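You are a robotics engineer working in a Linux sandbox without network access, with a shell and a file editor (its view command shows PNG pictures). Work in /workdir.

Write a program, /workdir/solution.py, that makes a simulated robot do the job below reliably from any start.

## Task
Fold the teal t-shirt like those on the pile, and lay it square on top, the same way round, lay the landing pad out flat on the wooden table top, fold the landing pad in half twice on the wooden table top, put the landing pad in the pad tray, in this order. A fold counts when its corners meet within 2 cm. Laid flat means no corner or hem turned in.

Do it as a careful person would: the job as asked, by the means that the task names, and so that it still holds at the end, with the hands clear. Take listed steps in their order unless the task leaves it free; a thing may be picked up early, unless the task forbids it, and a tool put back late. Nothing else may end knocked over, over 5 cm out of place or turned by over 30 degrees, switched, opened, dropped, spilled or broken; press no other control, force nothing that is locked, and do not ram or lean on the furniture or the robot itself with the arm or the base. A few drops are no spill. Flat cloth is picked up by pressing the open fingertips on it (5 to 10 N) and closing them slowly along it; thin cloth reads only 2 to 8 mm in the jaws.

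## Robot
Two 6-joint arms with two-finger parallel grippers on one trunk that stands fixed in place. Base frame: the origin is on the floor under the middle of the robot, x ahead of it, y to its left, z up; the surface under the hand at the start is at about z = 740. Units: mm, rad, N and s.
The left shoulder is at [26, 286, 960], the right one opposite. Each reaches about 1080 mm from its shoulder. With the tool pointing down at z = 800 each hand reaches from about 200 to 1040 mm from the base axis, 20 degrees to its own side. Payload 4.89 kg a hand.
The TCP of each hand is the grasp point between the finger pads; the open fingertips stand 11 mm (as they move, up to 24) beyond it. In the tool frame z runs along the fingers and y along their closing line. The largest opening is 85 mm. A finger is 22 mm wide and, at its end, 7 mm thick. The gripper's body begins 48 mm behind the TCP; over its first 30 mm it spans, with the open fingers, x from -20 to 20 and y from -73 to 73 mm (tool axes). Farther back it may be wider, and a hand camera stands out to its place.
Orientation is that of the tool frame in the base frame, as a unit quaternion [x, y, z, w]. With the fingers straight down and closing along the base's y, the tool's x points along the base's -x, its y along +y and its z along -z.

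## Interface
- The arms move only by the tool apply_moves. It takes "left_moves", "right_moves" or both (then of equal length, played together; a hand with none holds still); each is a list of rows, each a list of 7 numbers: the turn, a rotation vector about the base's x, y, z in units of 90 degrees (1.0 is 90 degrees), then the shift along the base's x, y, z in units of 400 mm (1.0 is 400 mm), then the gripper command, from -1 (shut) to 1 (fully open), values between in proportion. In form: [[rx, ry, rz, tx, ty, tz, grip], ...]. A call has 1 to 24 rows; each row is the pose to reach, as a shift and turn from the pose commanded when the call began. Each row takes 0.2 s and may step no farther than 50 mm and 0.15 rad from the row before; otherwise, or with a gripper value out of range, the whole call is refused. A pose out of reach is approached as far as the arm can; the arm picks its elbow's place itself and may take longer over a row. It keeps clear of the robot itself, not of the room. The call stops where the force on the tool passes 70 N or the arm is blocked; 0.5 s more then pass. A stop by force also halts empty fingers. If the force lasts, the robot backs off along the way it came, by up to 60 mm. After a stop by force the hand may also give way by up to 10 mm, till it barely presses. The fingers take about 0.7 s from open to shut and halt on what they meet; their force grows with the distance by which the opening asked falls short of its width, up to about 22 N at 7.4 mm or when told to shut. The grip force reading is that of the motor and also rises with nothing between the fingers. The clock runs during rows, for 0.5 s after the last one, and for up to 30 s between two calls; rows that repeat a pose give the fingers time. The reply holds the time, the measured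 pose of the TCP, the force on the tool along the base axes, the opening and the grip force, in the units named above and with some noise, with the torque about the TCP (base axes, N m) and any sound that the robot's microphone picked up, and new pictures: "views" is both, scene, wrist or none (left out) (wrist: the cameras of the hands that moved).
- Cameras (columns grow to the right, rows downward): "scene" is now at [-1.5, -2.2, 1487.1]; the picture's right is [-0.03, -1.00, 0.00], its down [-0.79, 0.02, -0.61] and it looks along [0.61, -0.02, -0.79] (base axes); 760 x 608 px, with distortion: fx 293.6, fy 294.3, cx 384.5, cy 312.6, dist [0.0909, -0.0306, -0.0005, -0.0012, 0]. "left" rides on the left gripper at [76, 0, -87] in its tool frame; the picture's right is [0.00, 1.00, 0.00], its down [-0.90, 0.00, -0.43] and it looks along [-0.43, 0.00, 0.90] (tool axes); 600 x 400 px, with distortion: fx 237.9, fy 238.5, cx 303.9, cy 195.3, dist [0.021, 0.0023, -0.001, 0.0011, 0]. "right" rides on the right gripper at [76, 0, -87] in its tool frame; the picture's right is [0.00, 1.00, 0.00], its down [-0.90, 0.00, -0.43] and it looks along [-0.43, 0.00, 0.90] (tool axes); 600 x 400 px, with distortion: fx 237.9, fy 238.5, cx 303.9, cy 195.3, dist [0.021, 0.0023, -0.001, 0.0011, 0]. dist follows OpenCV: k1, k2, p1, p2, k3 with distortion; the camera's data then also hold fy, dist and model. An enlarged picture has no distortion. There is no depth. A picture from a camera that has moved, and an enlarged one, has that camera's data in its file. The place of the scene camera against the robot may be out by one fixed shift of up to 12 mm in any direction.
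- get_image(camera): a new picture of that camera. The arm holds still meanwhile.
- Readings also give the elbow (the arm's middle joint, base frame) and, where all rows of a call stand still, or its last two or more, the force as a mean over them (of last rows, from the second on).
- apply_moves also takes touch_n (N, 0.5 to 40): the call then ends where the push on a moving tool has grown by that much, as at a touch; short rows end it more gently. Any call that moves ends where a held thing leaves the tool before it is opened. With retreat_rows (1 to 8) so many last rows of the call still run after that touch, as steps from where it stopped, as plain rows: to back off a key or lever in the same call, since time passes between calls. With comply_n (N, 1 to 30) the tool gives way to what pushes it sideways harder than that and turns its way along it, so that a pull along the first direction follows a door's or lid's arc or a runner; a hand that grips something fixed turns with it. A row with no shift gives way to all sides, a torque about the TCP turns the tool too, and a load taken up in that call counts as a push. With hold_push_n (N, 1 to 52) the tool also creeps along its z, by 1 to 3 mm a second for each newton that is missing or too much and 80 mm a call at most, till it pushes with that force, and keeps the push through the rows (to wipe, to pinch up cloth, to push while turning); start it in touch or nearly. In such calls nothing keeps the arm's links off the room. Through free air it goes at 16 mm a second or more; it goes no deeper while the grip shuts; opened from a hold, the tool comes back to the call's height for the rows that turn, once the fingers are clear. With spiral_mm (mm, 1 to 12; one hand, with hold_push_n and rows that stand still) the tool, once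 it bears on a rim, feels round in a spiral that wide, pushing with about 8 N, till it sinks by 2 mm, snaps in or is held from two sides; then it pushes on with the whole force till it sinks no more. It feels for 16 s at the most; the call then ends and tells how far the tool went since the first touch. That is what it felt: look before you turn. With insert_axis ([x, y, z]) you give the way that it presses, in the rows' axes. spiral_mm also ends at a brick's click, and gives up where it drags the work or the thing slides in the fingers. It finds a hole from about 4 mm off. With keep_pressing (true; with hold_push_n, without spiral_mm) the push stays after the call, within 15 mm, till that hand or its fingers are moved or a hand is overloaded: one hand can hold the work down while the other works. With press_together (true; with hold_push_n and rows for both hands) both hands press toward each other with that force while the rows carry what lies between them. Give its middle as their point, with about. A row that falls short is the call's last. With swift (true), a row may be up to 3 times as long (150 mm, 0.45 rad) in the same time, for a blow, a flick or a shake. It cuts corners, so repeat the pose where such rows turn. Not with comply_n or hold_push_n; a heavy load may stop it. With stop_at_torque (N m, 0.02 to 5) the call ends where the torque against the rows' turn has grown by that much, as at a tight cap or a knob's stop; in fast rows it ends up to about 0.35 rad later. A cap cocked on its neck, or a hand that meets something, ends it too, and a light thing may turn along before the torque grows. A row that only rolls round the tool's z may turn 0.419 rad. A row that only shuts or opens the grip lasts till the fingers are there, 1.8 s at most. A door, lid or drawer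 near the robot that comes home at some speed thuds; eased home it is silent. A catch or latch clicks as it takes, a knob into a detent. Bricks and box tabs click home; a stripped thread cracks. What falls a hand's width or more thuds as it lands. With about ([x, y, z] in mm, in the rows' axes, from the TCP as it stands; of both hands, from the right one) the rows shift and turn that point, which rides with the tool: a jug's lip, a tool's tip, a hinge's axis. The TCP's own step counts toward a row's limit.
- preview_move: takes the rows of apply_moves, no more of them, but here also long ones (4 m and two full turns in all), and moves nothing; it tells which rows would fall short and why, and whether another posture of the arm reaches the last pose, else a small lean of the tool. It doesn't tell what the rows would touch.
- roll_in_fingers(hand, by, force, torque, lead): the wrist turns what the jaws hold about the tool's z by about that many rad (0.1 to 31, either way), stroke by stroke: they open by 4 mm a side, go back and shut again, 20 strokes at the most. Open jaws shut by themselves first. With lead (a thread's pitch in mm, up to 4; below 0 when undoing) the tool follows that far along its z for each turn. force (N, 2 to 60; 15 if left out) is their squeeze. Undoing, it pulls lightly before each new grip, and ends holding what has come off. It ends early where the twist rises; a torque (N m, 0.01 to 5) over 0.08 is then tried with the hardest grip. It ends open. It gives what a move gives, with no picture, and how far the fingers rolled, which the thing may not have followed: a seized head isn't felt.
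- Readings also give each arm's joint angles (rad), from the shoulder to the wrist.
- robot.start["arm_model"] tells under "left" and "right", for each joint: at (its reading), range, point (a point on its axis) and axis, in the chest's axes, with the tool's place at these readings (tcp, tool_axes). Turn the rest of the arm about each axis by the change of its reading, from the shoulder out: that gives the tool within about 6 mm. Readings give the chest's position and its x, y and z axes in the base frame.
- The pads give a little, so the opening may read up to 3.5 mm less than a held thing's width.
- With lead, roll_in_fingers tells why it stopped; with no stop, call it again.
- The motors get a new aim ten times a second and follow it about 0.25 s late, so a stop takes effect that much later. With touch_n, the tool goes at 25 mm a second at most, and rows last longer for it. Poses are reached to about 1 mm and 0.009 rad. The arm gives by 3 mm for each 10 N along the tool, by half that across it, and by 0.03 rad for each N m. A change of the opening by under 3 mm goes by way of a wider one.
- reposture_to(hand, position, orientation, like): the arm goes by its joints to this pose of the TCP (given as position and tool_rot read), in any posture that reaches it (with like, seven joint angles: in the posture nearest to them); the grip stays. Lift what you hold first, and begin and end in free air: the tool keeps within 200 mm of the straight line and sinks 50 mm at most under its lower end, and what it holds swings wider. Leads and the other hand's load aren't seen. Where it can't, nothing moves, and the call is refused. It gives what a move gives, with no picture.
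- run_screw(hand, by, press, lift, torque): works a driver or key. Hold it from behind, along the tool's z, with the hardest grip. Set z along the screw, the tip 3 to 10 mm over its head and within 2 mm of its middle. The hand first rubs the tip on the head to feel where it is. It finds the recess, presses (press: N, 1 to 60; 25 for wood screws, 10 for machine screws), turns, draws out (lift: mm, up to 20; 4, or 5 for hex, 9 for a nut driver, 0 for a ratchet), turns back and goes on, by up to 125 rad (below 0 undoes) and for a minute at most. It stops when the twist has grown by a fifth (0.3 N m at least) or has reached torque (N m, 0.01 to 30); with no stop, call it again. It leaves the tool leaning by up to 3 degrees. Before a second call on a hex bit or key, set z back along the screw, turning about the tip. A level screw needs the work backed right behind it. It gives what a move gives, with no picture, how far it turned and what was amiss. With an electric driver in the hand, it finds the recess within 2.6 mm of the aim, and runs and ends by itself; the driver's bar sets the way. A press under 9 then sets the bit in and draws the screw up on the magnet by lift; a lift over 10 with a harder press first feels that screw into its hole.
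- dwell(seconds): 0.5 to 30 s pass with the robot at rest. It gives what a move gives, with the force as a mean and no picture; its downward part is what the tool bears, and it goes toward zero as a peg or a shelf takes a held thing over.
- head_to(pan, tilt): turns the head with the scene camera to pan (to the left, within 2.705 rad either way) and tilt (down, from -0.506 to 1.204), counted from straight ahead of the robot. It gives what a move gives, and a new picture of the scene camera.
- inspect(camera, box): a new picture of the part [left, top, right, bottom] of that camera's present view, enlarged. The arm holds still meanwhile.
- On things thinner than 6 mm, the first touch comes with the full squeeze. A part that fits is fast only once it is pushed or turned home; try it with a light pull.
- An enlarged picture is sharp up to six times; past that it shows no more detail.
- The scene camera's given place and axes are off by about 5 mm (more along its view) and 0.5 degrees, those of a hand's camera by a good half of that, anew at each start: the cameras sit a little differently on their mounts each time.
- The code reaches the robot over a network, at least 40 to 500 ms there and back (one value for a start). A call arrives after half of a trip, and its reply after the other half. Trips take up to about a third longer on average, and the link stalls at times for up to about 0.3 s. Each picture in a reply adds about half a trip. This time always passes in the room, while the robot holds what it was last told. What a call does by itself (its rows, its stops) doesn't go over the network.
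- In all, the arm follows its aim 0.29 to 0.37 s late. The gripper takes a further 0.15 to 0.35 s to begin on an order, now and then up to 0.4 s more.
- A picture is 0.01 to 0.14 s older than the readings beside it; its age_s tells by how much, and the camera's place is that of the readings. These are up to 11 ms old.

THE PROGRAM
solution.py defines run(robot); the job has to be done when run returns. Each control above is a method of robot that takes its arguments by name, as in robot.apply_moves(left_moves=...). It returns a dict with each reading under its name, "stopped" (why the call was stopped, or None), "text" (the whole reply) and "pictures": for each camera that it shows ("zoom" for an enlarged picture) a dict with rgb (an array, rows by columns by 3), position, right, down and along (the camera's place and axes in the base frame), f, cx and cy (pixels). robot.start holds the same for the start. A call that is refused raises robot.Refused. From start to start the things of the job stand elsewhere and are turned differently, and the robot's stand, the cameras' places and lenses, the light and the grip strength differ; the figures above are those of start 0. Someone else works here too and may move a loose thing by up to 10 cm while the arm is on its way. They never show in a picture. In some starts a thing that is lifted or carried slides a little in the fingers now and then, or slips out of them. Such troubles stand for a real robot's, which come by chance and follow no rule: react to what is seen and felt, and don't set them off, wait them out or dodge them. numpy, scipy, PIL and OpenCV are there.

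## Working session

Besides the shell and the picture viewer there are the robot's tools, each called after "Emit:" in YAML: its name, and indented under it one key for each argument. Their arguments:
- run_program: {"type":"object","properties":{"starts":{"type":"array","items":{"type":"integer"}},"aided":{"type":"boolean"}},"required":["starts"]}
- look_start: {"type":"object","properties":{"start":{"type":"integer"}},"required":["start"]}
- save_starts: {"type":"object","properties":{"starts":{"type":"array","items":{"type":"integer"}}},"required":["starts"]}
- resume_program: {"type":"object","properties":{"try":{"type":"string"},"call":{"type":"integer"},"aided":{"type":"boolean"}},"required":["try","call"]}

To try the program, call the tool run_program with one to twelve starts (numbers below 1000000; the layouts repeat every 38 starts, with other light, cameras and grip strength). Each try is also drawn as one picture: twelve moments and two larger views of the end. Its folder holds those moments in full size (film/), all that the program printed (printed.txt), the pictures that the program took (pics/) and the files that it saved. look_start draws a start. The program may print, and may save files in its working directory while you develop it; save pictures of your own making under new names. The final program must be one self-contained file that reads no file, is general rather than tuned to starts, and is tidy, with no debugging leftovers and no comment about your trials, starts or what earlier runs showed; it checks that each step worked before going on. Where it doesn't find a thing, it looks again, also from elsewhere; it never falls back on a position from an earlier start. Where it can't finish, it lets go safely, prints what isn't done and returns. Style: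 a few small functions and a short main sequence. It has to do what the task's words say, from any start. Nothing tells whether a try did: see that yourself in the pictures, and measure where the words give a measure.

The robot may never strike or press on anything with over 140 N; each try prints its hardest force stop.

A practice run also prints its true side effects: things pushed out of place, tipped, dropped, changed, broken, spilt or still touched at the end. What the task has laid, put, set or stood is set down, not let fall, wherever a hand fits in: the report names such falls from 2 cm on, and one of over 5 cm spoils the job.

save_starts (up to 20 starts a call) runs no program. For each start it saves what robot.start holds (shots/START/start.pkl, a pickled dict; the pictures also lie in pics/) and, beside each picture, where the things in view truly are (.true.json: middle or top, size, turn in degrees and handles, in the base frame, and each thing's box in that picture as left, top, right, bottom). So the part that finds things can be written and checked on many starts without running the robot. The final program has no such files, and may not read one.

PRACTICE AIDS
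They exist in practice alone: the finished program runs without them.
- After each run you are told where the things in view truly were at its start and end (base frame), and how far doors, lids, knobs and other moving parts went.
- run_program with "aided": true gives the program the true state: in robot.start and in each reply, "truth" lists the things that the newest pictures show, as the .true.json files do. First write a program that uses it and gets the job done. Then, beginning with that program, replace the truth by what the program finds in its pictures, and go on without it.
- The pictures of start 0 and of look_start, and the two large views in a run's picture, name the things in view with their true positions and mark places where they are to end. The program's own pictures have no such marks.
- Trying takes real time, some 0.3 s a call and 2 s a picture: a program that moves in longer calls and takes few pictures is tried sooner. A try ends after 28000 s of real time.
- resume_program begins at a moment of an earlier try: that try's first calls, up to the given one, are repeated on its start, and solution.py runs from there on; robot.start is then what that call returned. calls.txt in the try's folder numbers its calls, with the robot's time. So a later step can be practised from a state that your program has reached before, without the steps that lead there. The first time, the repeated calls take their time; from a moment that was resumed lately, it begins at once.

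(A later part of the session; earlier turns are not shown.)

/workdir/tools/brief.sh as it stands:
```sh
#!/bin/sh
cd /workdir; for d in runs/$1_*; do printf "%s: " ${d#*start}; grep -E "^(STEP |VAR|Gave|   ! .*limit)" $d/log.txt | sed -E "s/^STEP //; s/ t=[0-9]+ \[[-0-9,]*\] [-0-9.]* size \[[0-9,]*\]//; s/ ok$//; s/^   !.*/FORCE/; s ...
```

```bash
cd /workdir; cat src/00_head.py src/10_arms.py src/20_eye.py
```

```text
"""Folds the t-shirt onto the pile; lays the landing pad out, folds it twice and puts it in its tray.

For a fold, two hands pinch the cloth on the fold line, lift it till it hangs, and lay it down again;
only the pad's second fold is rolled over. The folded things are drawn into their places by one hand.
"""
import itertools

import cv2
import numpy as np
from scipy import ndimage
from scipy.optimize import least_squares
from scipy.spatial.transform import Rotation as Rot

HANDS = ("left", "right")
SIDE = {"left": 1, "right": -1}
SHOULDER = {hand: np.array([60.0, 420.0 * side, 960.0]) for hand, side in SIDE.items()}
UP = np.array([0.0, 0.0, 1.0])
QUARTER = np.pi / 2
TABLE = 740.0               # height of the table top
TIP = 24.0                  # shut fingertips beyond the TCP
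REACH = 803.0               # usable stretch from shoulder to wrist
PAD_SIDE = 380.0
BARE_CORNER = 108.0         # from a corner of the pad to its print
PILE_TOP = 42.0
TRAY_RIM = 35.0
TRAY_FLOOR = 4.0
MEET = 20.0                 # corners this close count as meeting
PATIENCE = 720.0            # seconds after which a failed step is not tried again


class Failed(Exception):
    """A step did not work out."""


def require(condition, otherwise):
    if not condition:
        raise Failed(otherwise)


# ---------------------------------------------------------------- geometry

def unit(angle):
    return np.array([np.cos(angle), np.sin(angle)])


def heading(v):
    return float(np.arctan2(v[1], v[0]))


def wrap(angle, period=2 * np.pi):
    return (angle + period / 2) % period - period / 2


def area(outline):
    return cv2.contourArea(np.float32(outline))


def hull(outline):
    return cv2.convexHull(np.float32(outline))[:, 0]


def depth(outline, point):
    """How far the point lies inside the outline."""
    return cv2.pointPolygonTest(np.float32(outline), (float(point[0]), float(point[1])), True)


def evenly(outline, step=3.0):
    ring = np.vstack([outline, outline[:1]])
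    way = np.r_[0, np.cumsum(np.linalg.norm(np.diff(ring, axis=0), axis=1))]
    return np.stack([np.interp(np.arange(0, way[-1] + 1e-6, step), way, axis) for axis in ring.T], 1)


class Frame:
    """A rectangle on the table: u runs along its angle, v to the left of that."""

    def __init__(self, centre, angle, size=(0, 0)):
        self.centre, self.angle, self.size = np.array(centre, float), angle, np.array(size, float)
        self.axes = np.array([unit(angle), unit(angle + QUARTER)])

    @classmethod
    def fitted(cls, outline, near):
        """The rectangle that follows an outline's sides, with u the direction closest to `near`."""
        chords = (outline - np.roll(outline, 12, 0)) @ [1, 1j]
        axes = cls((0, 0), near + wrap(np.angle((chords ** 4).sum()) / 4 - near, QUARTER))
        low, high = np.percentile(axes.local(outline), [5, 95], axis=0)
        return cls(axes.at(*(low + high) / 2), axes.angle, high - low)

    def at(self, u, v=0.0):
        return self.centre + (u, v) @ self.axes

    def local(self, points):
        return (points - self.centre) @ self.axes.T

    def turned(self, quarters):
        return Frame(self.centre, self.angle + quarters * QUARTER, np.roll(self.size, quarters))

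    def lengthwise(self):
        """The same rectangle with u along its long side, away from the robot."""
        return self.turned(-1 if self.angle > 0 else 1) if self.size[1] > 1.4 * self.size[0] else self

    def edges(self, outline, u):
        """The v of the outline's left and right edge at u."""
        local = self.local(outline)
        off = np.abs(local[:, 0] - u)
        across = local[off < off.min() + 5, 1]
        return np.array([across.max(), across.min()])

    def rim(self):
        return evenly(self.centre + np.array([(1, 1), (-1, 1), (-1, -1), (1, -1)]) * self.size / 2 @ self.axes, 24)


# ---------------------------------------------------------------- arms

def pose(xy, height, yaw=0.0, lean=(0, 0), opening=0.0):
    """Fingertips at xy and height over the table; the wrist leans toward `lean` (rad)."""
    return np.array([xy[0], xy[1], height, yaw, lean[0], lean[1], opening], float)


def moved(p, by=(0, 0, 0), opening=None):
    return np.r_[p[:3] + by, p[3:6], p[6] if opening is None else opening]


def shortfall(opening):
    """How far open fingertips stay short of shut ones."""
    return 13 * (opening / 85) ** 2.3


def rotation(p):
    return Rot.from_rotvec([-p[5], p[4], 0]) * Rot.from_quat([-np.sin(p[3] / 2), np.cos(p[3] / 2), 0, 0])


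def tcp(p):
    return p[:3] + TABLE * UP - rotation(p).apply(TIP * UP)


def arm_shape(hand, p):
    """The arm's stretch, its pan angle and balls (x, y, z, radius) that cover its links."""
    tx, ty, tz = rotation(p).as_matrix().T
    base = SHOULDER[hand]
    tip = p[:3] + TABLE * UP
    wrist = tip - 266 * tz
    span = max(np.hypot(*(wrist - base)[:2]), 135)
    pan = heading(wrist - base) + SIDE[hand] * np.arcsin(134 / span)
    out, left = np.r_[unit(pan), 0], np.r_[unit(pan + np.pi / 2), 0]
    inward = -SIDE[hand] * left
    link = np.cross(tz, left)
    link /= np.linalg.norm(link)
    knuckle = wrist - 100 * link
    far, high = (knuckle - base) @ out, (knuckle - base)[2]
    stretch = np.hypot(far, high)
    rise = np.arctan2(high, far) + np.arccos(np.clip((stretch ** 2 + 425 ** 2 - 392 ** 2) / (850 * stretch), -1, 1))
    elbow = base + 425 * (np.cos(rise) * out + np.sin(rise) * UP)
    rods = [(base - 120 * UP, base, 70, 3), (base, base + 150 * inward, 90, 3),
            (base + 138 * inward, elbow + 138 * inward, 64, 9), (elbow, elbow + 150 * inward, 98, 3),
            (elbow, knuckle - 127 * inward, 44, 9), (knuckle - 145 * inward, knuckle, 44, 4),
            (knuckle - 20 * link, wrist, 44, 4), (wrist - 20 * tz, tip - 110 * tz, 44, 5),
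            (tip - 90 * tz - 42 * ty, tip - 90 * tz + 42 * ty, 26, 3),
            (tip - 115 * tz + 50 * tx, tip - 115 * tz + 80 * tx, 25, 2), (tip - 50 * tz, tip - 12 * tz, 18, 2)]
    balls = [np.c_[np.linspace(a, b, n), np.full(n, r)] for a, b, r, n in rods]
    return stretch, pan, np.vstack(balls)


def reaching(hand, p):
    """The pose, leaned toward the shoulder as far as it takes to reach it; open jaws stay level if they can."""
    home, across = unit(heading(SHOULDER[hand][:2] - p[:2])), unit(p[3])
    if p[6] and abs(home @ across) > 0.55:
        home = np.sign(home @ across) * across
    p = p.copy()
    for _ in range(40):
        if arm_shape(hand, p)[0] <= REACH:
            break
        p[4:6] += 0.03 * home
    return p


def arm_gap(step):
    a, b = (arm_shape(h, step[h])[2] for h in HANDS)
    return (np.linalg.norm(a[:, None, :3] - b[None, :, :3], axis=2) - a[:, None, 3] - b[None, :, 3]).min()


def eased(step, gap=15):
    """The step, with the wrists leaned so that the arms reach it and keep apart."""
    for lean in np.arange(0, 0.5, 0.04):
        poses = {h: reaching(h, p + pose((0, 0), 0, 0, (0, SIDE[h] * lean))) for h, p in step.items()}
        if len(poses) < 2 or arm_gap(poses) > gap:
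            break
    return poses


def straight(start, end, pace):
    """The rows from one step to another."""
    change = {h: end[h] - start[h] for h in start}
    n = int(max(max(np.linalg.norm(d[:3]) / pace, np.linalg.norm(d[3:6]) / 0.11) for d in change.values())) + 1
    return [{h: start[h] + change[h] * (i + 1) / n for h in start} for i in range(n)]


def feasible(step):
    """Whether the two arms can take these poses with little leaning, and with none where the jaws are open to pinch."""
    for hand, p in step.items():
        spare = 0 if p[6] else 70 + 0.2 * p[2]
        stretch, pan, balls = arm_shape(hand, p)
        cramped = np.linalg.norm(p[:2] - SHOULDER[hand][:2]) < 308 or stretch < 180 + 45 * np.linalg.norm(p[4:6])
        low = (balls[3:-7] @ (0, 0, 1, -1)).min() < TABLE + 30
        if cramped or low or stretch > REACH + spare or abs(p[3] - pan) > 3:
            return False
    return arm_gap({h: reaching(h, p) for h, p in step.items()}) > 15


def parked(hand, aside=0):
    return pose((560 - aside, 580 + aside if hand == "left" else -680 - aside / 2), 300)


class Arms:
    """Moves the hands through poses, each step given as {hand: pose}."""

    def __init__(self, robot):
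        self.robot, self.state, self.laden = robot, robot.start, {}
        self.grip = {h: self.opening(h) if self.opening(h) > 18 else 0.0 for h in HANDS}

    def opening(self, hand):
        return self.state[hand + "_opening"]

    def at(self, hand):
        rot = Rot.from_quat(self.state[hand + "_tool_rot"])
        back = -rot.apply(UP)
        lean = back[:2] / np.sinc(np.arccos(min(back[2], 1.0)) / np.pi)
        ahead = (Rot.from_rotvec([lean[1], -lean[0], 0]) * rot).apply([-1, 0, 0])
        tip = np.array(self.state[hand + "_position"]) - TIP * back
        pan = -SIDE[hand] * self.state[hand + "_joint angles"][0]
        return pose(tip, tip[2] - TABLE, pan + wrap(heading(ahead) - pan), lean, self.grip[hand])

    def play(self, rows, **options):
        moves = {}
        for h in rows[0]:
            now = self.at(h)
            moves[h + "_moves"] = [np.r_[(rotation(r[h]) * rotation(now).inv()).as_rotvec() / (np.pi / 2),
                                         (tcp(r[h]) - tcp(now)) / 400,
                                         np.clip(r[h][6] / 42.5 - 1, -1, 1)].tolist() for r in rows]
        self.state = self.robot.apply_moves(**moves, **options)
        self.grip.update({h: p[6] for h, p in rows[-1].items()})

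    def go(self, *steps, pace=42):
        """Runs through the steps at `pace` mm a row, and goes on if cloth slips from a hand."""
        rows = [{h: self.at(h) for h in steps[0]}]
        for step in steps:
            way = straight(rows[-1], eased(step), pace)
            if len(step) == 2 and min(map(arm_gap, way)) < 10:
                way = straight(rows[-1], eased(min(way, key=arm_gap), 30), pace)
                way += straight(way[-1], eased(step), pace)
            rows += way
        del rows[0]
        while rows:
            self.play(rows[:24])
            misses = [max(np.linalg.norm((self.at(h) - p)[:6] * np.repeat([1, 150], 3)) for h, p in row.items())
                      for row in rows[:24]]
            if "left the tool" in (self.state["stopped"] or ""):
                return self.go(*rows[np.argmin(misses):], pace=pace + 1)
            require(not self.state["stopped"] and misses[-1] < 16, "an arm was held up")
            rows = rows[24:]

    def park(self, aside=0):
        """Takes the hands out of the head camera's view."""
        self.put_down()
        risen = {h: pose(p, max(p[2], 150), p[3]) for h, p in zip(HANDS, map(self.at, HANDS))}
        if any(np.linalg.norm((risen[h] - parked(h, aside))[:3]) > 10 for h in HANDS):
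            self.go(risen, {h: parked(h, aside) for h in HANDS})

    def holding(self, hands):
        return all(self.opening(h) > 0.8 for h in hands)

    def tension(self):
        """The pull of what is stretched between the hands."""
        pull = np.subtract(self.state["right_wrist_force"], self.state["left_wrist_force"])
        return pull[:2] @ unit(heading(self.at("left") - self.at("right"))) / 2

    def let_go(self, opening, hands=HANDS):
        opened = {h: moved(self.at(h), opening=opening) for h in self.laden if h in hands}
        self.laden = {h: self.at(h) for h in self.laden if h not in hands}
        self.play([opened])
        self.go({h: moved(p, -rotation(p).apply(40 * UP)) for h, p in opened.items()}, pace=15)

    def put_down(self):
        """Takes whatever the hands hold back to where it lay, lowers it till they touch, and lets go."""
        if self.laden:
            self.go({h: np.r_[p[:2], self.at(h)[2], p[3:6], 0] for h, p in self.laden.items()})
            now = {h: self.at(h) for h in self.laden}
            self.play(straight(now, {h: moved(p, min(15 - p[2], 0) * UP) for h, p in now.items()}, 20), touch_n=4)
            self.let_go(50)


# ---------------------------------------------------------------- pictures

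# log(red / green) and log(blue / green), counted from those of the wood
TINTS = {"wood": (0, 0), "face": (0.43, -0.49), "back": (0.43, -0.17), "grey": (-0.22, 0.35),
         "teal": (-0.8, 0.42), "blue": (-0.69, 0.9), "joint": (-0.58, 0.57)}
COLOURS = {"t-shirt": ["teal"], "pad": ["face", "back"], "tray": ["blue"]}


def project(cam, points):
    seen = (np.asarray(points, float) - cam["position"]) @ np.c_[cam["right"], cam["down"], cam["along"]]
    flat = seen[..., :2] / np.maximum(seen[..., 2:], 1)
    k1, k2 = cam.get("dist", (0, 0))[:2]
    r2 = np.minimum((flat ** 2).sum(-1, keepdims=True), 2)
    return flat * (1 + k1 * r2 + k2 * r2 ** 2) * cam["f"] + (cam["cx"], cam["cy"])


def raised(xy, height):
    xy = np.atleast_2d(xy)
    return np.c_[xy, np.full(len(xy), TABLE + height)]


def corrected(cam, error):
    turn = Rot.from_rotvec(error[3:])
    return {**cam, "position": cam["position"] + error[:3], **{k: turn.apply(cam[k]) for k in ("right", "down", "along")}}


def morph(mask, how, size):
    return cv2.morphologyEx(np.uint8(mask), how, cv2.getStructuringElement(cv2.MORPH_ELLIPSE, (size | 1, size | 1)))


class View:
    """An undistorted picture with its pixels sorted by colour."""

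    def __init__(self, cam):
        self.cam = cam
        self.logs = np.log(cv2.GaussianBlur(np.float32(cam["rgb"]), (0, 0), 1) + 4)
        tint = self.logs[..., ::2] - self.logs[..., 1:2]
        wood = np.abs(tint - (0.24, -0.39)).max(-1) < 0.16
        tint -= np.median(tint[wood], 0) if wood.any() else (0.24, -0.39)
        self.light = self.logs[..., 1] - np.median(self.logs[wood | ~wood.any(), 1])
        self.kind = np.argmin([np.linalg.norm(tint - t, axis=-1) for t in TINTS.values()], 0)
        self.kind[self.mask("wood") & (self.light < -0.9)] = list(TINTS).index("grey")

    def mask(self, *tints):
        return np.isin(self.kind, [list(TINTS).index(t) for t in tints])

    def shows(self, tints, places, height=0):
        """Which of these places on the table show one of the tints."""
        pixels = project(self.cam, raised(places, height))
        return ndimage.map_coordinates(np.uint8(self.mask(*tints)), pixels.T[::-1], order=0) > 0

    def on_plane(self, pixels, height):
        c = self.cam
        flat = (np.atleast_2d(pixels) - (c["cx"], c["cy"])) / c["f"]
        rays = flat @ [c["right"], c["down"]] + c["along"]
        return c["position"][:2] + rays[:, :2] * (TABLE + height - c["position"][2]) / np.minimum(rays[:, 2:], -0.05)

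    def traced(self, mask, height, least):
        """The outlines in mm of a mask's patches of at least that area, the largest first."""
        found = sorted(cv2.findContours(mask, cv2.RETR_EXTERNAL, cv2.CHAIN_APPROX_NONE)[0], key=cv2.contourArea)
        outlines = [self.on_plane(c[:, 0], height) for c in found[::-1]]
        return [evenly(o) for o in outlines if area(o) > least and np.linalg.norm(o.mean(0)) < 1400]

    def outlines(self, tints, height, least=12000):
        """The outlines of the patches of these tints with their white print."""
        mask = morph(self.mask(*tints), cv2.MORPH_OPEN, 3)
        white = self.mask("grey") & (self.light > 0) & morph(mask, cv2.MORPH_DILATE, int(self.cam["f"] / 22))
        if "face" in tints:
            mask = morph(mask | morph(white, cv2.MORPH_OPEN, 3), cv2.MORPH_CLOSE, 7)
        return self.traced(mask, height, least)

    def layers(self, height):
        """The outlines of the stretches of the pad that no edge crosses."""
        light = self.logs[..., :2].mean(-1)
        edges = ndimage.gaussian_gradient_magnitude(light - ndimage.gaussian_filter(light, 4), 1) > 6 / self.cam["f"]
        return self.traced(morph(self.mask(*COLOURS["pad"]) & ~edges, cv2.MORPH_OPEN, 7), height, 300)


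class Eye:
    """Finds things on the table in enlarged pictures."""

    def __init__(self, robot, arms):
        self.robot, self.arms, self.error, self.pan = robot, arms, np.zeros(6), None

    def turn(self, pan):
        if pan != self.pan:
            self.pan, self.scene = pan, self.robot.head_to(pan=pan - 0.1, tilt=0.92)["pictures"]["scene"]

    def look(self, places=None, height=0):
        size = np.array(self.scene["rgb"].shape[1::-1])
        box = np.r_[0, 0, size]
        if places is not None:
            pixels = project(self.scene, raised(places, height))
            low = np.clip(pixels.min(0) - 25, 0, size - 60)
            box = np.r_[low, np.clip(pixels.max(0) + 25, low + 60, size)]
        zoom = self.robot.inspect(camera="scene", box=box.astype(int).tolist())["pictures"]["zoom"]
        return View(corrected(zoom, self.error))

    def from_hand(self, hand, box=(0, 0, 600, 400)):
        return View(self.robot.inspect(camera=hand, box=list(box))["pictures"]["zoom"])

    def find(self, thing, height, near=None):
        """The outline of a thing: the patch of its colour that is nearest to a place, or else the largest."""
        for aside, pan in ((0, 0), (200, 0), (200, 0.45), (200, -0.45)):
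            self.arms.park(aside)
            self.turn(pan)
            patches = self.look().outlines(COLOURS[thing], height)
            patches = [o for o in patches if near is None or depth(o, near) > -90]
            if not patches:
                continue
            rough = patches[0] if near is None else max(patches, key=lambda o: depth(o, near))
            self.view = self.look(rough, height)
            patches = [o for o in self.view.outlines(COLOURS[thing], height) if depth(hull(o), rough.mean(0)) > 0]
            if patches:
                return patches[0]
        raise Failed(f"the {thing} is nowhere to be seen")

    def confirm(self, outline, height):
        """Makes sure that no bare table shows where a thing was seen."""
        inward = outline.mean(0) - outline
        inside = outline + 10 * inward / np.linalg.norm(inward, axis=1, keepdims=True)
        inside = [p for p in inside if depth(outline, p) > 5]
        require(self.look(outline, height).shows(["wood"], inside, height).mean() < 0.11, "something has been moved")

    def fingertip(self, p):
        """The camera, the end of the dark fingers at pose p, and the pixel where it shows."""
        view = self.look(Frame(p[:2], 0, (120, 120)).rim(), p[2])
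        end = p[:3] + TABLE * UP + rotation(p).apply([11, 0, -7])
        at, back = project(view.cam, [end, end - rotation(p).apply(UP)])
        steps = np.array([at - back, (at - back)[::-1] * (-1, 1)])
        light = view.logs.max(-1)
        pixels = np.stack(np.indices(light.shape)[::-1], -1)
        ahead, aside = np.moveaxis((pixels - at) @ np.linalg.inv(steps), -1, 0)
        near = (np.abs(aside) < 45) & (np.abs(ahead + 10) < 45)
        dark = near & (light < np.percentile(light[near], 3) + 0.8) & ~view.mask("teal", "blue")
        dark &= np.ptp(view.logs - np.median(view.logs[dark], 0), axis=-1) < 0.25
        patches, count = ndimage.label(morph(dark, cv2.MORPH_OPEN, 7))
        if not count:
            return None
        dark = patches == np.bincount(patches[patches > 0]).argmax()
        last = np.percentile(ahead[dark], 99.5)
        middle = np.percentile(aside[dark & (ahead > last - 10)], [3, 97]).mean()
        return view.cam, end, at + (last, middle) @ steps

    def calibrate(self):
        """Finds how the head camera sits on its mount, from where it sees the fingertips."""
        self.turn(0)
        sights = []
        for spots in (((720, 200), (720, -400)), ((470, 130), (520, -330)), ((480, -80), (740, -240))):
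            self.arms.go({h: pose(xy, 90, heading(xy), 0.45 * unit(heading(xy))) for h, xy in zip(HANDS, spots)})
            sights += filter(None, (self.fingertip(self.arms.at(h)) for h in HANDS))
        require(len(sights) > 2, "the fingertips are not to be seen")
        scale = np.repeat([8, 0.008], 3)

        def misfit(e, used, most):
            offs = [(project(corrected(c, e * scale), p) - seen) * 1000 / c["f"] for c, p, seen in used]
            return np.concatenate([e] + [off / np.hypot(1, np.linalg.norm(off) / most) for off in offs])
        guesses = [least_squares(misfit, np.zeros(6), args=(pair, np.inf)).x for pair in itertools.combinations(sights, 2)]
        fits = [least_squares(misfit, guess, args=(sights, 6)) for guess in guesses]
        self.error += min(fits, key=lambda fit: fit.cost).x * scale
```

```bash
cd /workdir; cat src/30_cloth.py src/40_shirt.py
```

```text
# ---------------------------------------------------------------- handling cloth

# Ways to lay hanging cloth down: (u, height, lean along u, opposed lean) of the hands, in the frame that it is to fill
SIDES_UNDER = [(120, 345, 0), (-75, 151, 0), (70, 14, 0.6)]
HEM_UNDER = [(150, 228, 0), (120, 200, 0), (-95, 25, -0.6)]
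SPREAD = [(-220, 460, 0), (-215, 350, 0), (119, 45, 0), (159, 12, 0)]
DOUBLED = [(-150, 210, 0, -0.3), (-85, 160, 0, -0.3), (-10, 85, 0.3, -0.15), (75, 11, 0.6, 0)]
# Ways to draw a pack into its place: (u, v, height) of the hand, counted from where it belongs
ONTO_PILE = [(-110, 0, PILE_TOP + 58), (-22, 0, PILE_TOP + 52), (2, 0, PILE_TOP + 20)]
INTO_TRAY = [(-169, 33, TRAY_RIM + 23), (-67, 13, TRAY_RIM + 3), (0, 0, 12)]
# Turns of the two hands that make their jaws close along u, or across it
ALONG, ACROSS = (-QUARTER, QUARTER), (0, 0)


def abreast(frame, half, u, height, lean=0.0, twist=0.0, turns=ALONG, opening=0.0):
    """Both hands side by side in a frame; they lean apart if they are close."""
    tilt = np.interp(half, (90, 130), (0.2, 0)) * abs(np.sin(turns[0]))
    return {h: pose(frame.at(u, side * half), height, frame.angle + turn,
                    (lean - side * twist, side * tilt) @ frame.axes, opening) for (h, side), turn in zip(SIDE.items(), turns)}


def between(left, right):
    """The frame and the half distance of two hands at these places."""
    return Frame((left + right) / 2, wrap(heading(left - right) - QUARTER)), np.linalg.norm(left - right) / 2


def halving(frame):
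    """Both hands at the line that halves a rectangle."""
    return [abreast(frame.lengthwise(), frame.size.min() / 2 - 20, 0, 0, opening=48)]


class Bench:
    """The robot at its table."""

    def __init__(self, robot):
        self.arms = Arms(robot)
        self.eye = Eye(robot, self.arms)
        self.table, self.seen, self.seen_at, self.pinched = None, {}, {}, []

    def find(self, thing, height, near=None):
        self.seen[thing], self.seen_at[thing] = self.eye.find(thing, height, near), height
        return self.seen[thing]

    def room(self, thing, wish, steps):
        """The frame nearest to the wish that is free for a thing and lets the arms run steps(frame)."""
        others = [hull(o) for name, o in self.seen.items() if name != thing]
        shifts = itertools.product(range(-300, 301, 30), range(-510, 511, 30), range(-300, 301, 75))
        for margin, (x, y, turn) in itertools.product((25, 0), sorted(shifts, key=np.linalg.norm)):
            frame = Frame(wish.centre + (x, y), wish.angle + turn / 500, wish.size)
            if (all(depth(self.table, p) > margin and all(depth(o, p) < -10 - margin for o in others) for p in frame.rim())
                    and all(map(feasible, steps(frame)))):
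                return frame
        raise Failed(f"there is no room for the {thing}")

    def approach(self, thing, grips):
        """Brings the hands over their places, and makes sure that the thing is still there."""
        self.arms.go(*({h: moved(p, z * UP) for h, p in grips.items()} for z in (130, 65)))
        self.eye.confirm(self.seen[thing], self.seen_at[thing])

    def pinch(self, grips, toward=None, push=7.5):
        """Presses the open fingers on the cloth and shuts them; a finger on the side `toward` stays in its place."""
        arms = self.arms
        self.pinched = [p[:2] for p in grips.values()]
        arms.go({h: moved(p, rotation(p).apply(shortfall(p[6]) * UP)) for h, p in grips.items()}, pace=25)
        now = arms.laden = {h: arms.at(h) for h in grips}
        shut = {h: moved(p, opening=0) for h, p in now.items()}
        parts = (0, 0, 1, 1)
        if toward is not None:
            parts = (0, 0, 0.3, 0.55, 0.75, 0.85, 0.92, 1)
            for h, p in now.items():
                jaws = unit(p[3] + QUARTER)
                shut[h][:2] += np.sign((toward - p[:2]) @ jaws) * (p[6] / 2 - 1.5) * jaws
        arms.play([{h: p + part * (shut[h] - p) for h, p in now.items()} for part in parts], hold_push_n=push)
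        arms.play([{h: moved(arms.at(h), 1.5 * UP) for h in grips}] * 3)
        require(arms.holding(grips), "a pinch missed the cloth")

    def unpinch(self, opening, height):
        """Sets the fingertips on the table and opens them along it, which takes the pleat out."""
        now = {h: self.arms.at(h) for h in self.arms.laden}
        self.arms.go(*({h: moved(p, (height - shortfall(o) - p[2]) * UP, o) for h, p in now.items()}
                       for o in (0, 0, opening / 2, opening, opening + 10)), pace=8)
        self.arms.let_go(opening + 10)

    def wipe(self, thing, start, end, push=6):
        """Presses shut fingers on the cloth and slides it along the table; a hand with no end bears down where it is."""
        self.approach(thing, start)
        self.arms.go(start, pace=25)
        start, goal = eased(start), eased(start | end)
        for h in start.keys() - end.keys():
            self.arms.play([{h: start[h]}] * 5, hold_push_n=28, keep_pressing=True)
        self.arms.play([{h: start[h] + (goal[h] - start[h]) * part for h in end}
                        for part in np.r_[0, 0, np.linspace(0, 1, 14)]], hold_push_n=push)
        self.arms.go({h: moved(self.arms.at(h), 50 * UP) for h in end})

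    def take(self, thing, left, right, height=2, turns=ALONG, slack=15):
        """Pinches cloth at two places, raises it a little and draws it taut."""
        frame, half = between(left, right)
        inward = 22 if turns == ACROSS else 0
        grips = abreast(frame, half, 0, height, turns=turns, opening=48)
        self.approach(thing, grips)
        self.pinch(grips, *((frame.centre, 5.3) if inward else ()))
        for half in half - inward + np.arange(0, slack + 1, 3 if slack < 20 else 6):
            self.arms.go(*[abreast(frame, half, 0, 60, turns=turns)] * 4)
            require(self.arms.holding(HANDS), "the cloth slipped out")
            if self.arms.tension() > 2:
                break

    def lay(self, thing, wish, way, next_steps=halving):
        """Lifts what both hands hold till it hangs, and lays it down near the wish, in reach for the next steps."""
        here, half = between(*(self.arms.at(h)[:2] for h in HANDS))
        half -= max(self.arms.tension() - 4, 0) / 1.5
        turns = [self.arms.at(h)[3] - here.angle for h in HANDS]

        def steps(frame):
            return [abreast(frame, half, *point, turns=turns) for point in way]
        frame = self.room(thing, wish, lambda f: steps(f) + next_steps(f))
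        first, *rest = steps(frame)
        halfway = Frame((3 * here.centre + frame.at(way[0][0])) / 4, (3 * here.angle + frame.angle) / 4)
        self.arms.laden = abreast(frame, half, 0, 0, turns=turns)
        self.arms.go(abreast(halfway, half, 0, way[0][1], turns=turns), *[first] * 5, pace=28)
        require(self.arms.holding(HANDS), "the cloth slipped out")
        self.arms.go(*rest, pace=18 if way[0][1] < 300 else 22)
        self.pinched = [p[:2] for p in rest[-1].values()]
        return frame

    def smooth_out(self, ahead):
        """Undoes the pleats of two pinches: the fingers open on the table while the hands move apart."""
        frame, half = between(*(self.arms.at(h)[:2] for h in HANDS))
        self.arms.go(abreast(frame, half, 0, 2, turns=ACROSS), pace=10)
        self.arms.play([eased(abreast(frame, half + 27 * part, ahead * u, 2 - 4 * part ** 2, turns=ACROSS, opening=54 * part))
                        for part, u in zip((0, 0, 0.2, 0.4, 0.6, 0.8, 1, 1, 1, 1), (0,) * 7 + (7, 14, 21))], hold_push_n=5)
        self.arms.let_go(54)

    def tow(self, hand, pack, goal, onto, way):
        """Draws the folded cloth that a hand holds from the frame `pack` up into the frame `goal`."""
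        held = self.arms.at(hand)

        def at(frame, u, v, height):
            return {hand: pose(frame.at(*pack.local(held[:2]) + (u, v)), height, held[3] + frame.angle - pack.angle)}
        u, v, height = way[0]
        run_up = np.clip(goal.local(pack.centre)[0] + 60, -310, 1.55 * u)
        self.arms.go(at(pack, 3, 0, held[2] + 45), at(goal, run_up, v * run_up / u, height), pace=18)
        require(self.arms.holding([hand]), "the cloth slipped out")
        self.eye.confirm(self.seen[onto], 20)
        self.arms.go(*(at(goal, *point) for point in way), pace=16)
        self.arms.let_go(30)


# ---------------------------------------------------------------- the t-shirt

def survey(bench):
    bench.eye.calibrate()
    bench.arms.park()
    wood = bench.eye.look().outlines(["wood"], 0)
    require(wood, "the table is nowhere to be seen")
    bench.table = hull(np.vstack(wood))
    bench.find("tray", TRAY_RIM - 10)
    bench.find("pad", 2)
    bench.find("t-shirt", 3)
    return find_pile(bench, PILE_TOP - 8)


def find_pile(bench, height):
    """The frame of what tops the pile, as the right hand's camera sees it from above."""
    def seen_from(place):
        bench.arms.go({"right": pose(place + (25, 0), 290, 0, (0.1, 0), 85)})
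        patches = bench.eye.from_hand("right").outlines(COLOURS["t-shirt"], height)
        return [o for o in patches if "t-shirt" not in bench.seen or depth(bench.seen["t-shirt"], o.mean(0)) < -40]
    for place in np.array([(520, -650), (600, -400), (650, -100)]):
        for rough in seen_from(place):
            for outline in seen_from(rough.mean(0)):
                if depth(outline, rough.mean(0)) > 0:
                    bench.seen["pile"] = outline
                    return Frame.fitted(outline, 0)
    raise Failed("the pile is nowhere to be seen")


def fold_sides(bench, pile):
    """Lifts the shirt by its left fold line and lays it down with both sides underneath."""
    outline = bench.find("t-shirt", 3)
    shirt = Frame.fitted(outline, pile.angle)
    require(shirt.size.min() > 1.7 * pile.size[0], "the shirt does not lie spread out")
    hem = -shirt.size[0] / 2
    line = shirt.edges(outline, hem + 100).mean() + 0.45 * pile.size[1]
    shoulder, hem = shirt.turned(-1).edges(outline, -line)
    bench.take("t-shirt", shirt.at(hem + 16, line), shirt.at(shoulder - 18, line), 4, (-QUARTER, -QUARTER))
    wish = Frame(shirt.at(30, -40), 0.87, (pile.size[1], shoulder - hem))
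    laid = bench.lay("t-shirt", wish, SIDES_UNDER)
    bench.arms.let_go(26)
    strip = Frame.fitted(bench.find("t-shirt", 10, laid.centre), laid.angle - QUARTER)
    require(abs(strip.size[1] - pile.size[1]) < 45 and strip.size[0] > 1.7 * pile.size[0], "the shirt's sides are not folded")
    return strip


def fold_across(bench, strip, pile):
    """Lifts the strip by its middle and lays it beside the pile, the hem under the neck."""
    outline = bench.find("t-shirt", 10, strip.centre)
    strip = Frame.fitted(outline, strip.angle)
    require(strip.size[0] > 1.7 * pile.size[0], "the shirt does not lie at full length")
    left, right = strip.edges(outline, 0)
    bench.take("t-shirt", strip.at(0, left - 20), strip.at(0, right + 20), 8, slack=0)
    laid = bench.lay("t-shirt", Frame(pile.at(0, 340), pile.angle, pile.size), HEM_UNDER)
    bench.arms.let_go(26)
    pack = Frame.fitted(bench.find("t-shirt", 16, laid.centre), laid.angle)
    require(np.abs(pack.size - pile.size).max() < 45, "the shirt is not folded across")
    return pack


def stack(bench, pack):
    """Scoops the shirt's edge up, once more and deeper if the jaws hold too few layers, and draws it onto the pile."""
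    outline = bench.find("t-shirt", 16, pack.centre)
    pack = Frame.fitted(outline, pack.angle)
    pile = find_pile(bench, PILE_TOP - 8)
    grips = [{"right": pose(pack.at(0, pack.edges(outline, 0)[1] + inset), 7.5, pack.angle, -0.3 * pack.axes[1], 64)}
             for inset in (9, 19)]
    bench.approach("t-shirt", grips[0])
    bench.pinch(grips[0], pack.centre)
    if bench.arms.opening("right") < 5:
        bench.arms.go(grips[0], {"right": moved(grips[0]["right"], 45 * UP)}, pace=12)
        bench.pinch(grips[1], pack.centre)
    bench.tow("right", pack.turned(-1), pile.turned(-1), "pile", ONTO_PILE)
    del bench.seen["t-shirt"]
    bench.arms.park()
    top = find_pile(bench, PILE_TOP + 16)
    require(np.linalg.norm(top.centre - pile.centre) < 30 and (top.size < pile.size + 45).all(), "the shirt is not square on the pile")
```

```bash
cd /workdir; cat src/50_flat.py src/60_fold.py
```

```text
# ---------------------------------------------------------------- laying the landing pad out

def corners(outline):
    """The outline's pointed corners: their tips, their inward directions and how far they are from square."""
    before, after = (np.roll(outline, k, 0) - outline for k in (10, -10))
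    sense = np.sign(cv2.contourArea(np.float32(outline), True))
    angles = np.angle((before @ [1, 1j]) / (after @ [1, 1j])) * sense % (2 * np.pi)
    tips = np.flatnonzero((angles == ndimage.minimum_filter1d(angles, 21, mode="wrap")) & (angles < 2.4))
    return [(outline[i], unit(heading(before[i] + after[i])), abs(angles[i] - QUARTER)) for i in tips]


def farthest(outline, angle):
    return outline[np.argmax(outline @ unit(angle))]


def four_tips(outline, angle):
    """The corners of a square that lies at this angle, anticlockwise from the one ahead and to the left."""
    return np.array([farthest(outline, angle + (k + 0.5) * QUARTER) for k in range(4)])


def white_print(bench, outline):
    """The places on the pad that show its print."""
    places = outline.mean(0) + np.mgrid[-300:301:6, -300:301:6].reshape(2, -1).T
    return np.reshape([p for p in places[bench.eye.view.shows(["grey"], places, 4)] if depth(outline, p) > 3], (-1, 2))


def own_corners(bench, outline):
    """The outline's corners, each with a doubt that it is one of the pad's own, which are square and far from the print."""
    white = white_print(bench, outline)
    return [(tip, inward, 40 * odd + BARE_CORNER - np.linalg.norm(white - tip, axis=1).min(initial=BARE_CORNER))
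            for tip, inward, odd in corners(outline) if depth(hull(outline), tip) < 5]


def in_the_clear(bench, place):
    return depth(bench.table, place) > 25 and abs(depth(bench.seen["tray"], place)) > 50


def open_space(bench):
    return bench.room("pad", Frame((560, -30), 0, (PAD_SIDE + 20, PAD_SIDE + 20)), lambda frame: [])


def at_fold(centre):
    """The hands at the ends of the first fold of a pad that lies flat about this place."""
    return abreast(Frame(centre, -QUARTER), PAD_SIDE / 2 - 17, 0, 0)


def draw_in(bench, outline):
    """Slides the pad by its leading part toward the open table, holding the tray down if the two touch."""
    way = heading(open_space(bench).centre - outline.mean(0))
    place = farthest(outline, way)
    place = place + 50 * unit(heading(outline.mean(0) - place))
    tray, holding = bench.seen["tray"], {}
    if max(depth(tray, p) for p in outline) > -25:
        holding = {"left": pose(tray.mean(0) + 70 * unit(heading(outline.mean(0) - tray.mean(0))), TRAY_FLOOR + 2)}
    hand = "left" if place[1] > 0 and not holding else "right"
    bench.wipe("pad", holding | {hand: pose(place, 3)}, {hand: pose(place + 130 * unit(way), 3)}, 22 if holding else 10)
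    bench.find("tray", TRAY_RIM - 10)


def draw_out(bench, outline):
    """Opens a gathered pad by sliding its near corners apart, and then the ends of a diagonal."""
    line, half = between(*(farthest(outline, a) - 20 * unit(a) for a in (1.5 * QUARTER, 2.5 * QUARTER)))

    def apart(frame):
        return [abreast(frame, PAD_SIDE / 2 - 12, 0, 3, turns=ACROSS)]
    goal = bench.room("pad", Frame(line.at(10, -120), line.angle, (40, PAD_SIDE)), apart)
    bench.wipe("pad", abreast(line, half, 0, 3, turns=ACROSS), *apart(goal), 5)
    outline = bench.find("pad", 2)
    near, far = (farthest(outline, a) - inset * unit(a) for a, inset in ((1.5 * QUARTER, 20), (-0.27 * QUARTER, 38)))
    bench.wipe("pad", *({"left": pose(near, 3), "right": pose(p, 5)} for p in (far, near + 470 * unit(heading(far - near)))), 5)


def corner_grips(bench, outline):
    """Places to pinch at the two corners that most likely end one edge."""
    choices, rumpled = [], area(outline) < 0.88 * PAD_SIDE ** 2
    for left, right in itertools.permutations(own_corners(bench, outline), 2):
        edge, half = between(left[0], right[0])
        grips = [left[0] + 22 * left[1] - 17 * edge.axes[1], right[0] + 22 * right[1] + 17 * edge.axes[1]]
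        line, apart = between(*grips)
        body = edge.local(outline)[:, 0]
        if (90 < half < 210 and abs(edge.angle) < (1.9 if rumpled and body.mean() < 0 else 0.85)
                and all(feasible(abreast(line, apart - w, 0, 0, turns=ACROSS, opening=48)) for w in (0, 20))):
            pleats = sum(np.linalg.norm(p - q) < 70 for p in grips for q in bench.pinched)
            cramped = sum(not in_the_clear(bench, p) for p in grips)
            awkward = 50 * cramped + 10 * (pleats + abs(edge.angle) + 2 * (body.mean() > 0))
            choices.append((left[2] + right[2] + awkward + min(body.max(), -body.min()) - half, grips))
    return min(choices, key=lambda choice: choice[0])[1] if choices else []


def draw_corners(bench, angle, ahead):
    """Slides the pad on by the tips of its leading corners, which pulls out what pleats are left behind them."""
    outline = bench.find("pad", 2)
    diagonals = [angle + SIDE[h] * (2 - ahead) * QUARTER / 2 for h in HANDS]
    edge, half = between(*(farthest(outline, a) - 17 * unit(a) for a in diagonals))
    steps = abreast(edge, half, 0, 3, turns=ACROSS), abreast(edge, min(half + 15, PAD_SIDE / 2 - 12), 30 * ahead, 3, turns=ACROSS)
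    if half > 0.36 * PAD_SIDE and all(map(feasible, steps)):
        bench.wipe("pad", *steps, 4)


def hang_out(bench):
    """Lifts the pad by two corners and lays it down face up."""
    outline = bench.find("pad", 2)
    grips = corner_grips(bench, outline)
    if not (grips and all(in_the_clear(bench, p) for p in grips)):
        draw_in(bench, outline)
        raise Failed("the pad's corners were not free")
    line, half = between(*grips)
    face_up = len(white_print(bench, outline)) > 80
    ahead = 1 if (line.local(outline.mean(0))[0] < 0) == face_up else -1
    bench.take("pad", *grips, turns=ACROSS, slack=0.7 * PAD_SIDE - half)
    wish = Frame((560, -30), 1.3 * round(line.angle / QUARTER) * (ahead > 0), (PAD_SIDE + 20, PAD_SIDE + 20))
    laid = bench.lay("pad", wish, np.multiply(SPREAD, (ahead, 1, 1)),
                     lambda frame: [abreast(frame, PAD_SIDE / 2, 215 * ahead, 3, turns=ACROSS), at_fold(frame.at(40 * ahead))])
    bench.smooth_out(ahead)
    return laid.angle, ahead


def spread_out(bench):
    outline = bench.find("pad", 2)
    if area(outline) < 0.45 * PAD_SIDE ** 2:
        draw_out(bench, outline)
    draw_corners(bench, *attempt(4, hang_out, bench))


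def full_square(outline):
    flat = Frame.fitted(outline, 0)
    return Frame(flat.centre, flat.angle, (PAD_SIDE, PAD_SIDE))


def lacking(outline):
    """By how much an outline falls short of the pad's full square, along its edges or from corner to corner."""
    square = full_square(outline)
    tips = four_tips(outline, square.angle)
    sides = np.linalg.norm(tips - np.roll(tips, 1, 0), axis=1)
    return max(PAD_SIDE - sides.min(), PAD_SIDE - area(outline) / PAD_SIDE, *(-depth(outline, p) for p in square.rim()))


def free_hem(bench):
    """Slides the pad away from where most of it is lacking, which rolls out a hem that is tucked under."""
    outline = bench.find("pad", 2)
    square = full_square(outline)
    way = unit(heading(square.centre - min(square.rim(), key=lambda p: depth(outline, p))))
    hand = "left" if (square.centre + 200 * way)[1] > 0 else "right"

    def leading(frame):
        return {hand: pose(frame.centre + 130 * way, 3)}
    goal = bench.room("pad", Frame(square.centre + 130 * way, square.angle, square.size),
                      lambda frame: [{h: parked(h) for h in HANDS} | leading(frame), at_fold(frame.centre)])
    bench.wipe("pad", leading(square), leading(goal))


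def lay_flat(bench):
    """Spreads the pad out till it fills its square."""
    bench.find("tray", TRAY_RIM - 10)
    for allowed, step in enumerate([spread_out] + 4 * [spread_out, free_hem], 12):
        attempt(2, step, bench)
        if lacking(bench.find("pad", 2)) < allowed:
            return
    raise Failed("the pad does not lie flat")


def shake_out(bench):
    """Lifts the pad by the top layer of one of its own corners, far from the print, till all folds fall open."""
    outline = bench.find("pad", 4)
    grips = [(doubt + inset, {"left": pose(tip + inset * inward, 7, wrap(heading(inward), np.pi), opening=46)})
             for tip, inward, doubt in own_corners(bench, outline) for inset in (45, 65)
             if in_the_clear(bench, tip + inset * inward)]
    require(grips, "the pad's corners are not free")
    grip = min(grips, key=lambda choice: choice[0])[1]
    bench.approach("pad", grip)
    bench.pinch(grip)
    space = open_space(bench)
    bench.arms.go({"left": moved(grip["left"], 250 * UP, 0)}, {"left": pose(space.at(-120, 170), 580, -0.8)}, pace=30)
    bench.arms.go({"left": pose(space.at(-130, 150), 470, -0.8)}, {"left": pose(space.at(160, -160), 20, -0.8)}, pace=22)
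    bench.unpinch(46, 3)


# ---------------------------------------------------------------- folding the landing pad

def swing(frame, half, turn):
    """The left hand on its way round the middle of the first fold."""
    height = np.interp(turn, (0, 0.35, 2.6, np.pi), (11, 45, 45, 24))
    lean = np.interp(turn, (0, 0.5), (0.6, -0.5))
    spoke = Frame(frame.at(75 + 15 * np.sin(turn)), frame.angle - QUARTER + turn)
    radius = np.sqrt(half ** 2 - height ** 2) - 4 * np.sin(turn)
    return {"left": pose(spoke.at(-radius), height, spoke.angle, lean * spoke.axes[1]), "right": parked("right")}


def fold_once(bench):
    """Lifts the pad by the middles of its far and near edge and lays it down doubled; the left hand keeps hold."""
    outline = bench.find("pad", 2)
    flat = Frame.fitted(outline, -QUARTER)
    left, right = flat.edges(outline, 0)
    middles = flat.local(four_tips(outline, flat.angle))[:, 0].reshape(2, 2).mean(1)
    bench.take("pad", flat.at(middles[0], left - 17), flat.at(middles[1], right + 17))
    laid = bench.lay("pad", Frame((560, -30), -0.7, (PAD_SIDE / 2, PAD_SIDE)), DOUBLED,
                     lambda frame: [swing(frame, 175, turn) for turn in (1, 2, 3)])
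    require(bench.arms.holding(HANDS), "the cloth slipped out")
    bench.arms.let_go(26, ["right"])
    bench.arms.go({"right": moved(bench.arms.at("right"), 100 * UP)}, {"right": parked("right")})
    return laid


def lag(bench, laid):
    """How far the corner of the rolled half stays behind that of the resting half."""
    view = bench.eye.look(Frame(laid.at(-50, -140), laid.angle, (200, 200)).rim())
    layers, whole = view.layers(5), view.outlines(COLOURS["pad"], 3, 2000)
    require(whole, "the pad is not where it was laid")
    diagonal = laid.angle - 1.5 * QUARTER
    resting = Frame(farthest(whole[0], diagonal), diagonal)
    tops = [resting.local(farthest(o, diagonal)) for o in layers if depth(o, resting.at(-75)) > 0]
    return -tops[0][1] if tops and tops[0][0] > -45 else -MEET


def fold_again(bench, laid):
    """Leads the held end of the fold round to the other end, which rolls one half over till the corners meet."""
    half, turn = laid.local(bench.arms.at("left")[:2])[1], np.pi
    bench.arms.go(*(swing(laid, half, part * turn) for part in np.linspace(0, 1, 19)[1:]), pace=20)
    for _ in range(3):
        bench.arms.go(swing(laid, half + 18, turn), pace=20)
        behind = lag(bench, laid) + 3
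        if behind < 2.5:
            break
        turn += min(behind, 18) / (1.6 * half)
    bench.arms.let_go(26)
    pack = Frame.fitted(bench.find("pad", 10), laid.angle + QUARTER)
    require(np.abs(pack.size - PAD_SIDE / 2).max() < 28, "the folds came out askew")
    return pack


def fold_pad(bench):
    attempt(2, lay_flat, bench)
    return fold_again(bench, attempt(3, fold_once, bench)).angle


def put_in_tray(bench, angle):
    """Scoops the second fold up beside the closed corner and draws the pad over the tray's rim."""
    outline = bench.find("pad", 10)
    pack = Frame.fitted(outline, angle)
    tray = Frame.fitted(bench.find("tray", TRAY_RIM - 15), 1.05)
    hold = Frame(pack.at(pack.turned(-1).edges(outline, 55)[0] - 34, -55), pack.angle)
    grip = {"left": pose(hold.at(26), 8, hold.angle - QUARTER, opening=56)}
    bench.approach("pad", grip)
    bench.pinch(grip, hold.centre)
    bench.tow("left", hold, Frame(tray.at(82, -45), tray.angle - 0.1), "tray", INTO_TRAY)
    require((np.abs(tray.local(bench.find("pad", 14))) < tray.size / 2 + 5).all(), "the pad is not inside the tray")
    return tray


def corner_spread(bench, angle):
    """How far apart the corners are that lie at this angle from the pad's middle, as the hand's camera sees them."""
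    stack = Frame(farthest(bench.find("pad", TRAY_FLOOR + 3), angle), angle)
    bench.arms.go(*({"left": pose(stack.at(-35), height, wrap(angle - np.pi), opening=60)} for height in (140, 80)))
    view = bench.eye.from_hand("left", (200, 70, 410, 228))
    bench.arms.park()
    layers, whole = view.layers(TRAY_FLOOR + 5), view.outlines(COLOURS["pad"], TRAY_FLOOR + 2, 500)
    require(layers and whole, "the pad's corners are not where they were")
    tips = [tip for tip, inward, _ in corners(evenly(whole[0], 0.6)) if inward @ unit(angle) < -0.6 and stack.local(tip)[0] > -30]
    tips.append(farthest(layers[0], angle) + 2 * unit(angle))
    return max(np.linalg.norm(a - b) for a in tips for b in tips)
```

```bash
cd /workdir; tools/brief.sh 082 | sed -E 's/survey[^;]*;fold_sides[^;]*;fold_across[^;]*;//'; cat runs/082_start195/printed.txt | tail -40
```

```text
190: stack corners (101,51 73,-37 35,11 47,-53) neck [104,1] z87 pile [2,-8];H 1.00;flat 1.00;f1 [-13,-7] [6,5] 15 z27;lag 2 (16,0 7,1);lag -4 (10,3 2,4);f2 (-13,-5 -3,-2 -11,0) 14 z24;TRAY (-3,-7 1,-2 2,0) 9 z29;apart 9;
191: stack corners (94,36 41,-78 37,12 43,-65) neck [106,-5] z89 pile [5,-12];D 0.80;H 1.00;flat 1.00;f1 [-10,-11] [9,14] 17 z26;lag 3 (14,-3 7,1);lag -4 (10,-1 3,4);f2 (-12,-10 -2,-11 -8,-6) 15 z26;TRAY (-9,-2 6,-8 8,-4) 17 z28;apart 19;
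193: stack corners (90,48 77,-31 52,-22 39,-56) neck [109,2] z84 pile [6,2];H 1.00;flat 1.00;f1 [-13,-6] [13,7] 15 z28;lag 4 (16,-1 4,0);lag -6 (8,4 -3,6);f2 (-14,-5 -6,-2 -16,1) 17 z22;TRAY (-13,1 -2,4 1,7) 16 z27;apart 17;
195: stack corners (100,40 67,-39 41,8 38,-59) neck [108,0] z82 pile [0,-5];D 0.75;H 0.97;H 1.00;flat 1.00;f1 [-11,-9] [9,8] 14 z30;lag -1 (8,-6 2,-3);f2 (-12,-9 -4,-14 -11,-12) 16 z22;TRAY (0,2 3,-5 1,-2) 16 z33;apart 5;
197: stack corners (97,49 81,-45 56,17 46,-58) neck [112,-5] z82 pile [9,-14];H 0.99 !pad's corners ;H 1.00 !pad's corners ;H 1.00;flat 1.00;f1 [-13,-9] [9,6] 16 z26;lag 3 (18,0 8,1);lag -3 (12,3 2,4);f2 (-14,-8 -2,-5 -13,-4) 16 z25;TRAY (-10,-3 2,-2 2,-3) 12 z29;apart 14;
206: stack corners (91,66 72,-22 69,19 50,-57) neck [107,5] z82 pile [1,-8];H 1.00 !pad's corners ;H 1.00;flat 1.00;f1 [-12,-8] [8,4] 15 z27;lag -2 (6,0 -4,0);f2 (-12,-8 -6,-8 -16,-7) 18 z24;TRAY (-11,-1 0,-5 1,-5) 13 z28;apart 15;
213: stack corners (90,50 75,-45 39,7 46,-64) neck [109,11] z82 pile [2,-6];D 0.82;H 1.00;H 1.00;free_hem 1.00;H 1.00;flat 1.00;f1 [-13,-7] [7,7] 15 z27;lag 6 (15,-4 7,-4);lag -3 (6,2 -2,3);f2 (-13,-7 -8,-5 -15,-4) 16 z25;TRAY (-6,-5 -4,-2 -2,-1) 8 z30;apart 7;
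217: stack corners (81,36 77,-33 66,-5 28,-69) neck [108,-12] z83 pile [-6,-9];D 0.79;H 0.99;H 1.00;flat 1.00;f1 [-13,-6] [8,9] 14 z25;lag 3 (20,1 11,2);lag -2 (13,5 4,7);f2 (-15,-4 -1,0 -12,4) 15 z23;TRAY (-16,3 -3,3 -1,6) 17 z27;apart 17;
220: stack corners (92,15 80,-43 49,3 55,-50) neck [101,-4] z87 pile [-3,-13];H 1.00;flat 1.00;f1 [-17,-5] [8,8] 18 z26;lag 10 (19,-2 10,-5);lag -3 (12,3 2,2);f2 (-18,-4 -5,-2 -15,-2) 18 z25;TRAY (-16,5 -5,3 -2,2) 16 z27;apart 15;
221: stack corners (92,51 89,-40 55,10 30,-68) neck [108,-14] z82 pile [3,-16];H 1.00 !pad's corners ;H 0.96 !pad's corners ;H 1.00;H 1.00;flat 1.00;f1 [-15,-6] [7,6] 16 z26;lag -1 (13,0 3,2);f2 (-15,-5 -2,-5 -13,-3) 16 z22;TRAY (-15,3 -2,-2 -2,-1) 15 z27;apart 13;
222: stack corners (93,45 77,-53 51,15 36,-70) neck [106,-5] z84 pile [-5,-5];D 0.76;H 1.00;H 1.00;flat 1.00;f1 [-11,-9] [7,6] 14 z29;lag -2 (7,-2 -2,-1);f2 (-11,-7 -5,-11 -13,-8) 16 z23;TRAY (-6,-5 -3,-7 -4,-3) 8 z29;apart 3;
227: stack corners (98,52 86,-36 54,18 60,-51) neck [107,-3] z88 pile [4,-13];H 1.00;H 1.00;flat 1.00;f1 [-18,-4] [14,-2] 18 z27;lag 5 (26,-1 11,-2);lag -4 (19,4 3,3);f2 (-18,-2 1,1 -15,1) 19 z23;TRAY (-14,2 7,6 1,4) 21 z30;apart 16;
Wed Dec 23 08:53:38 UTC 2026
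```

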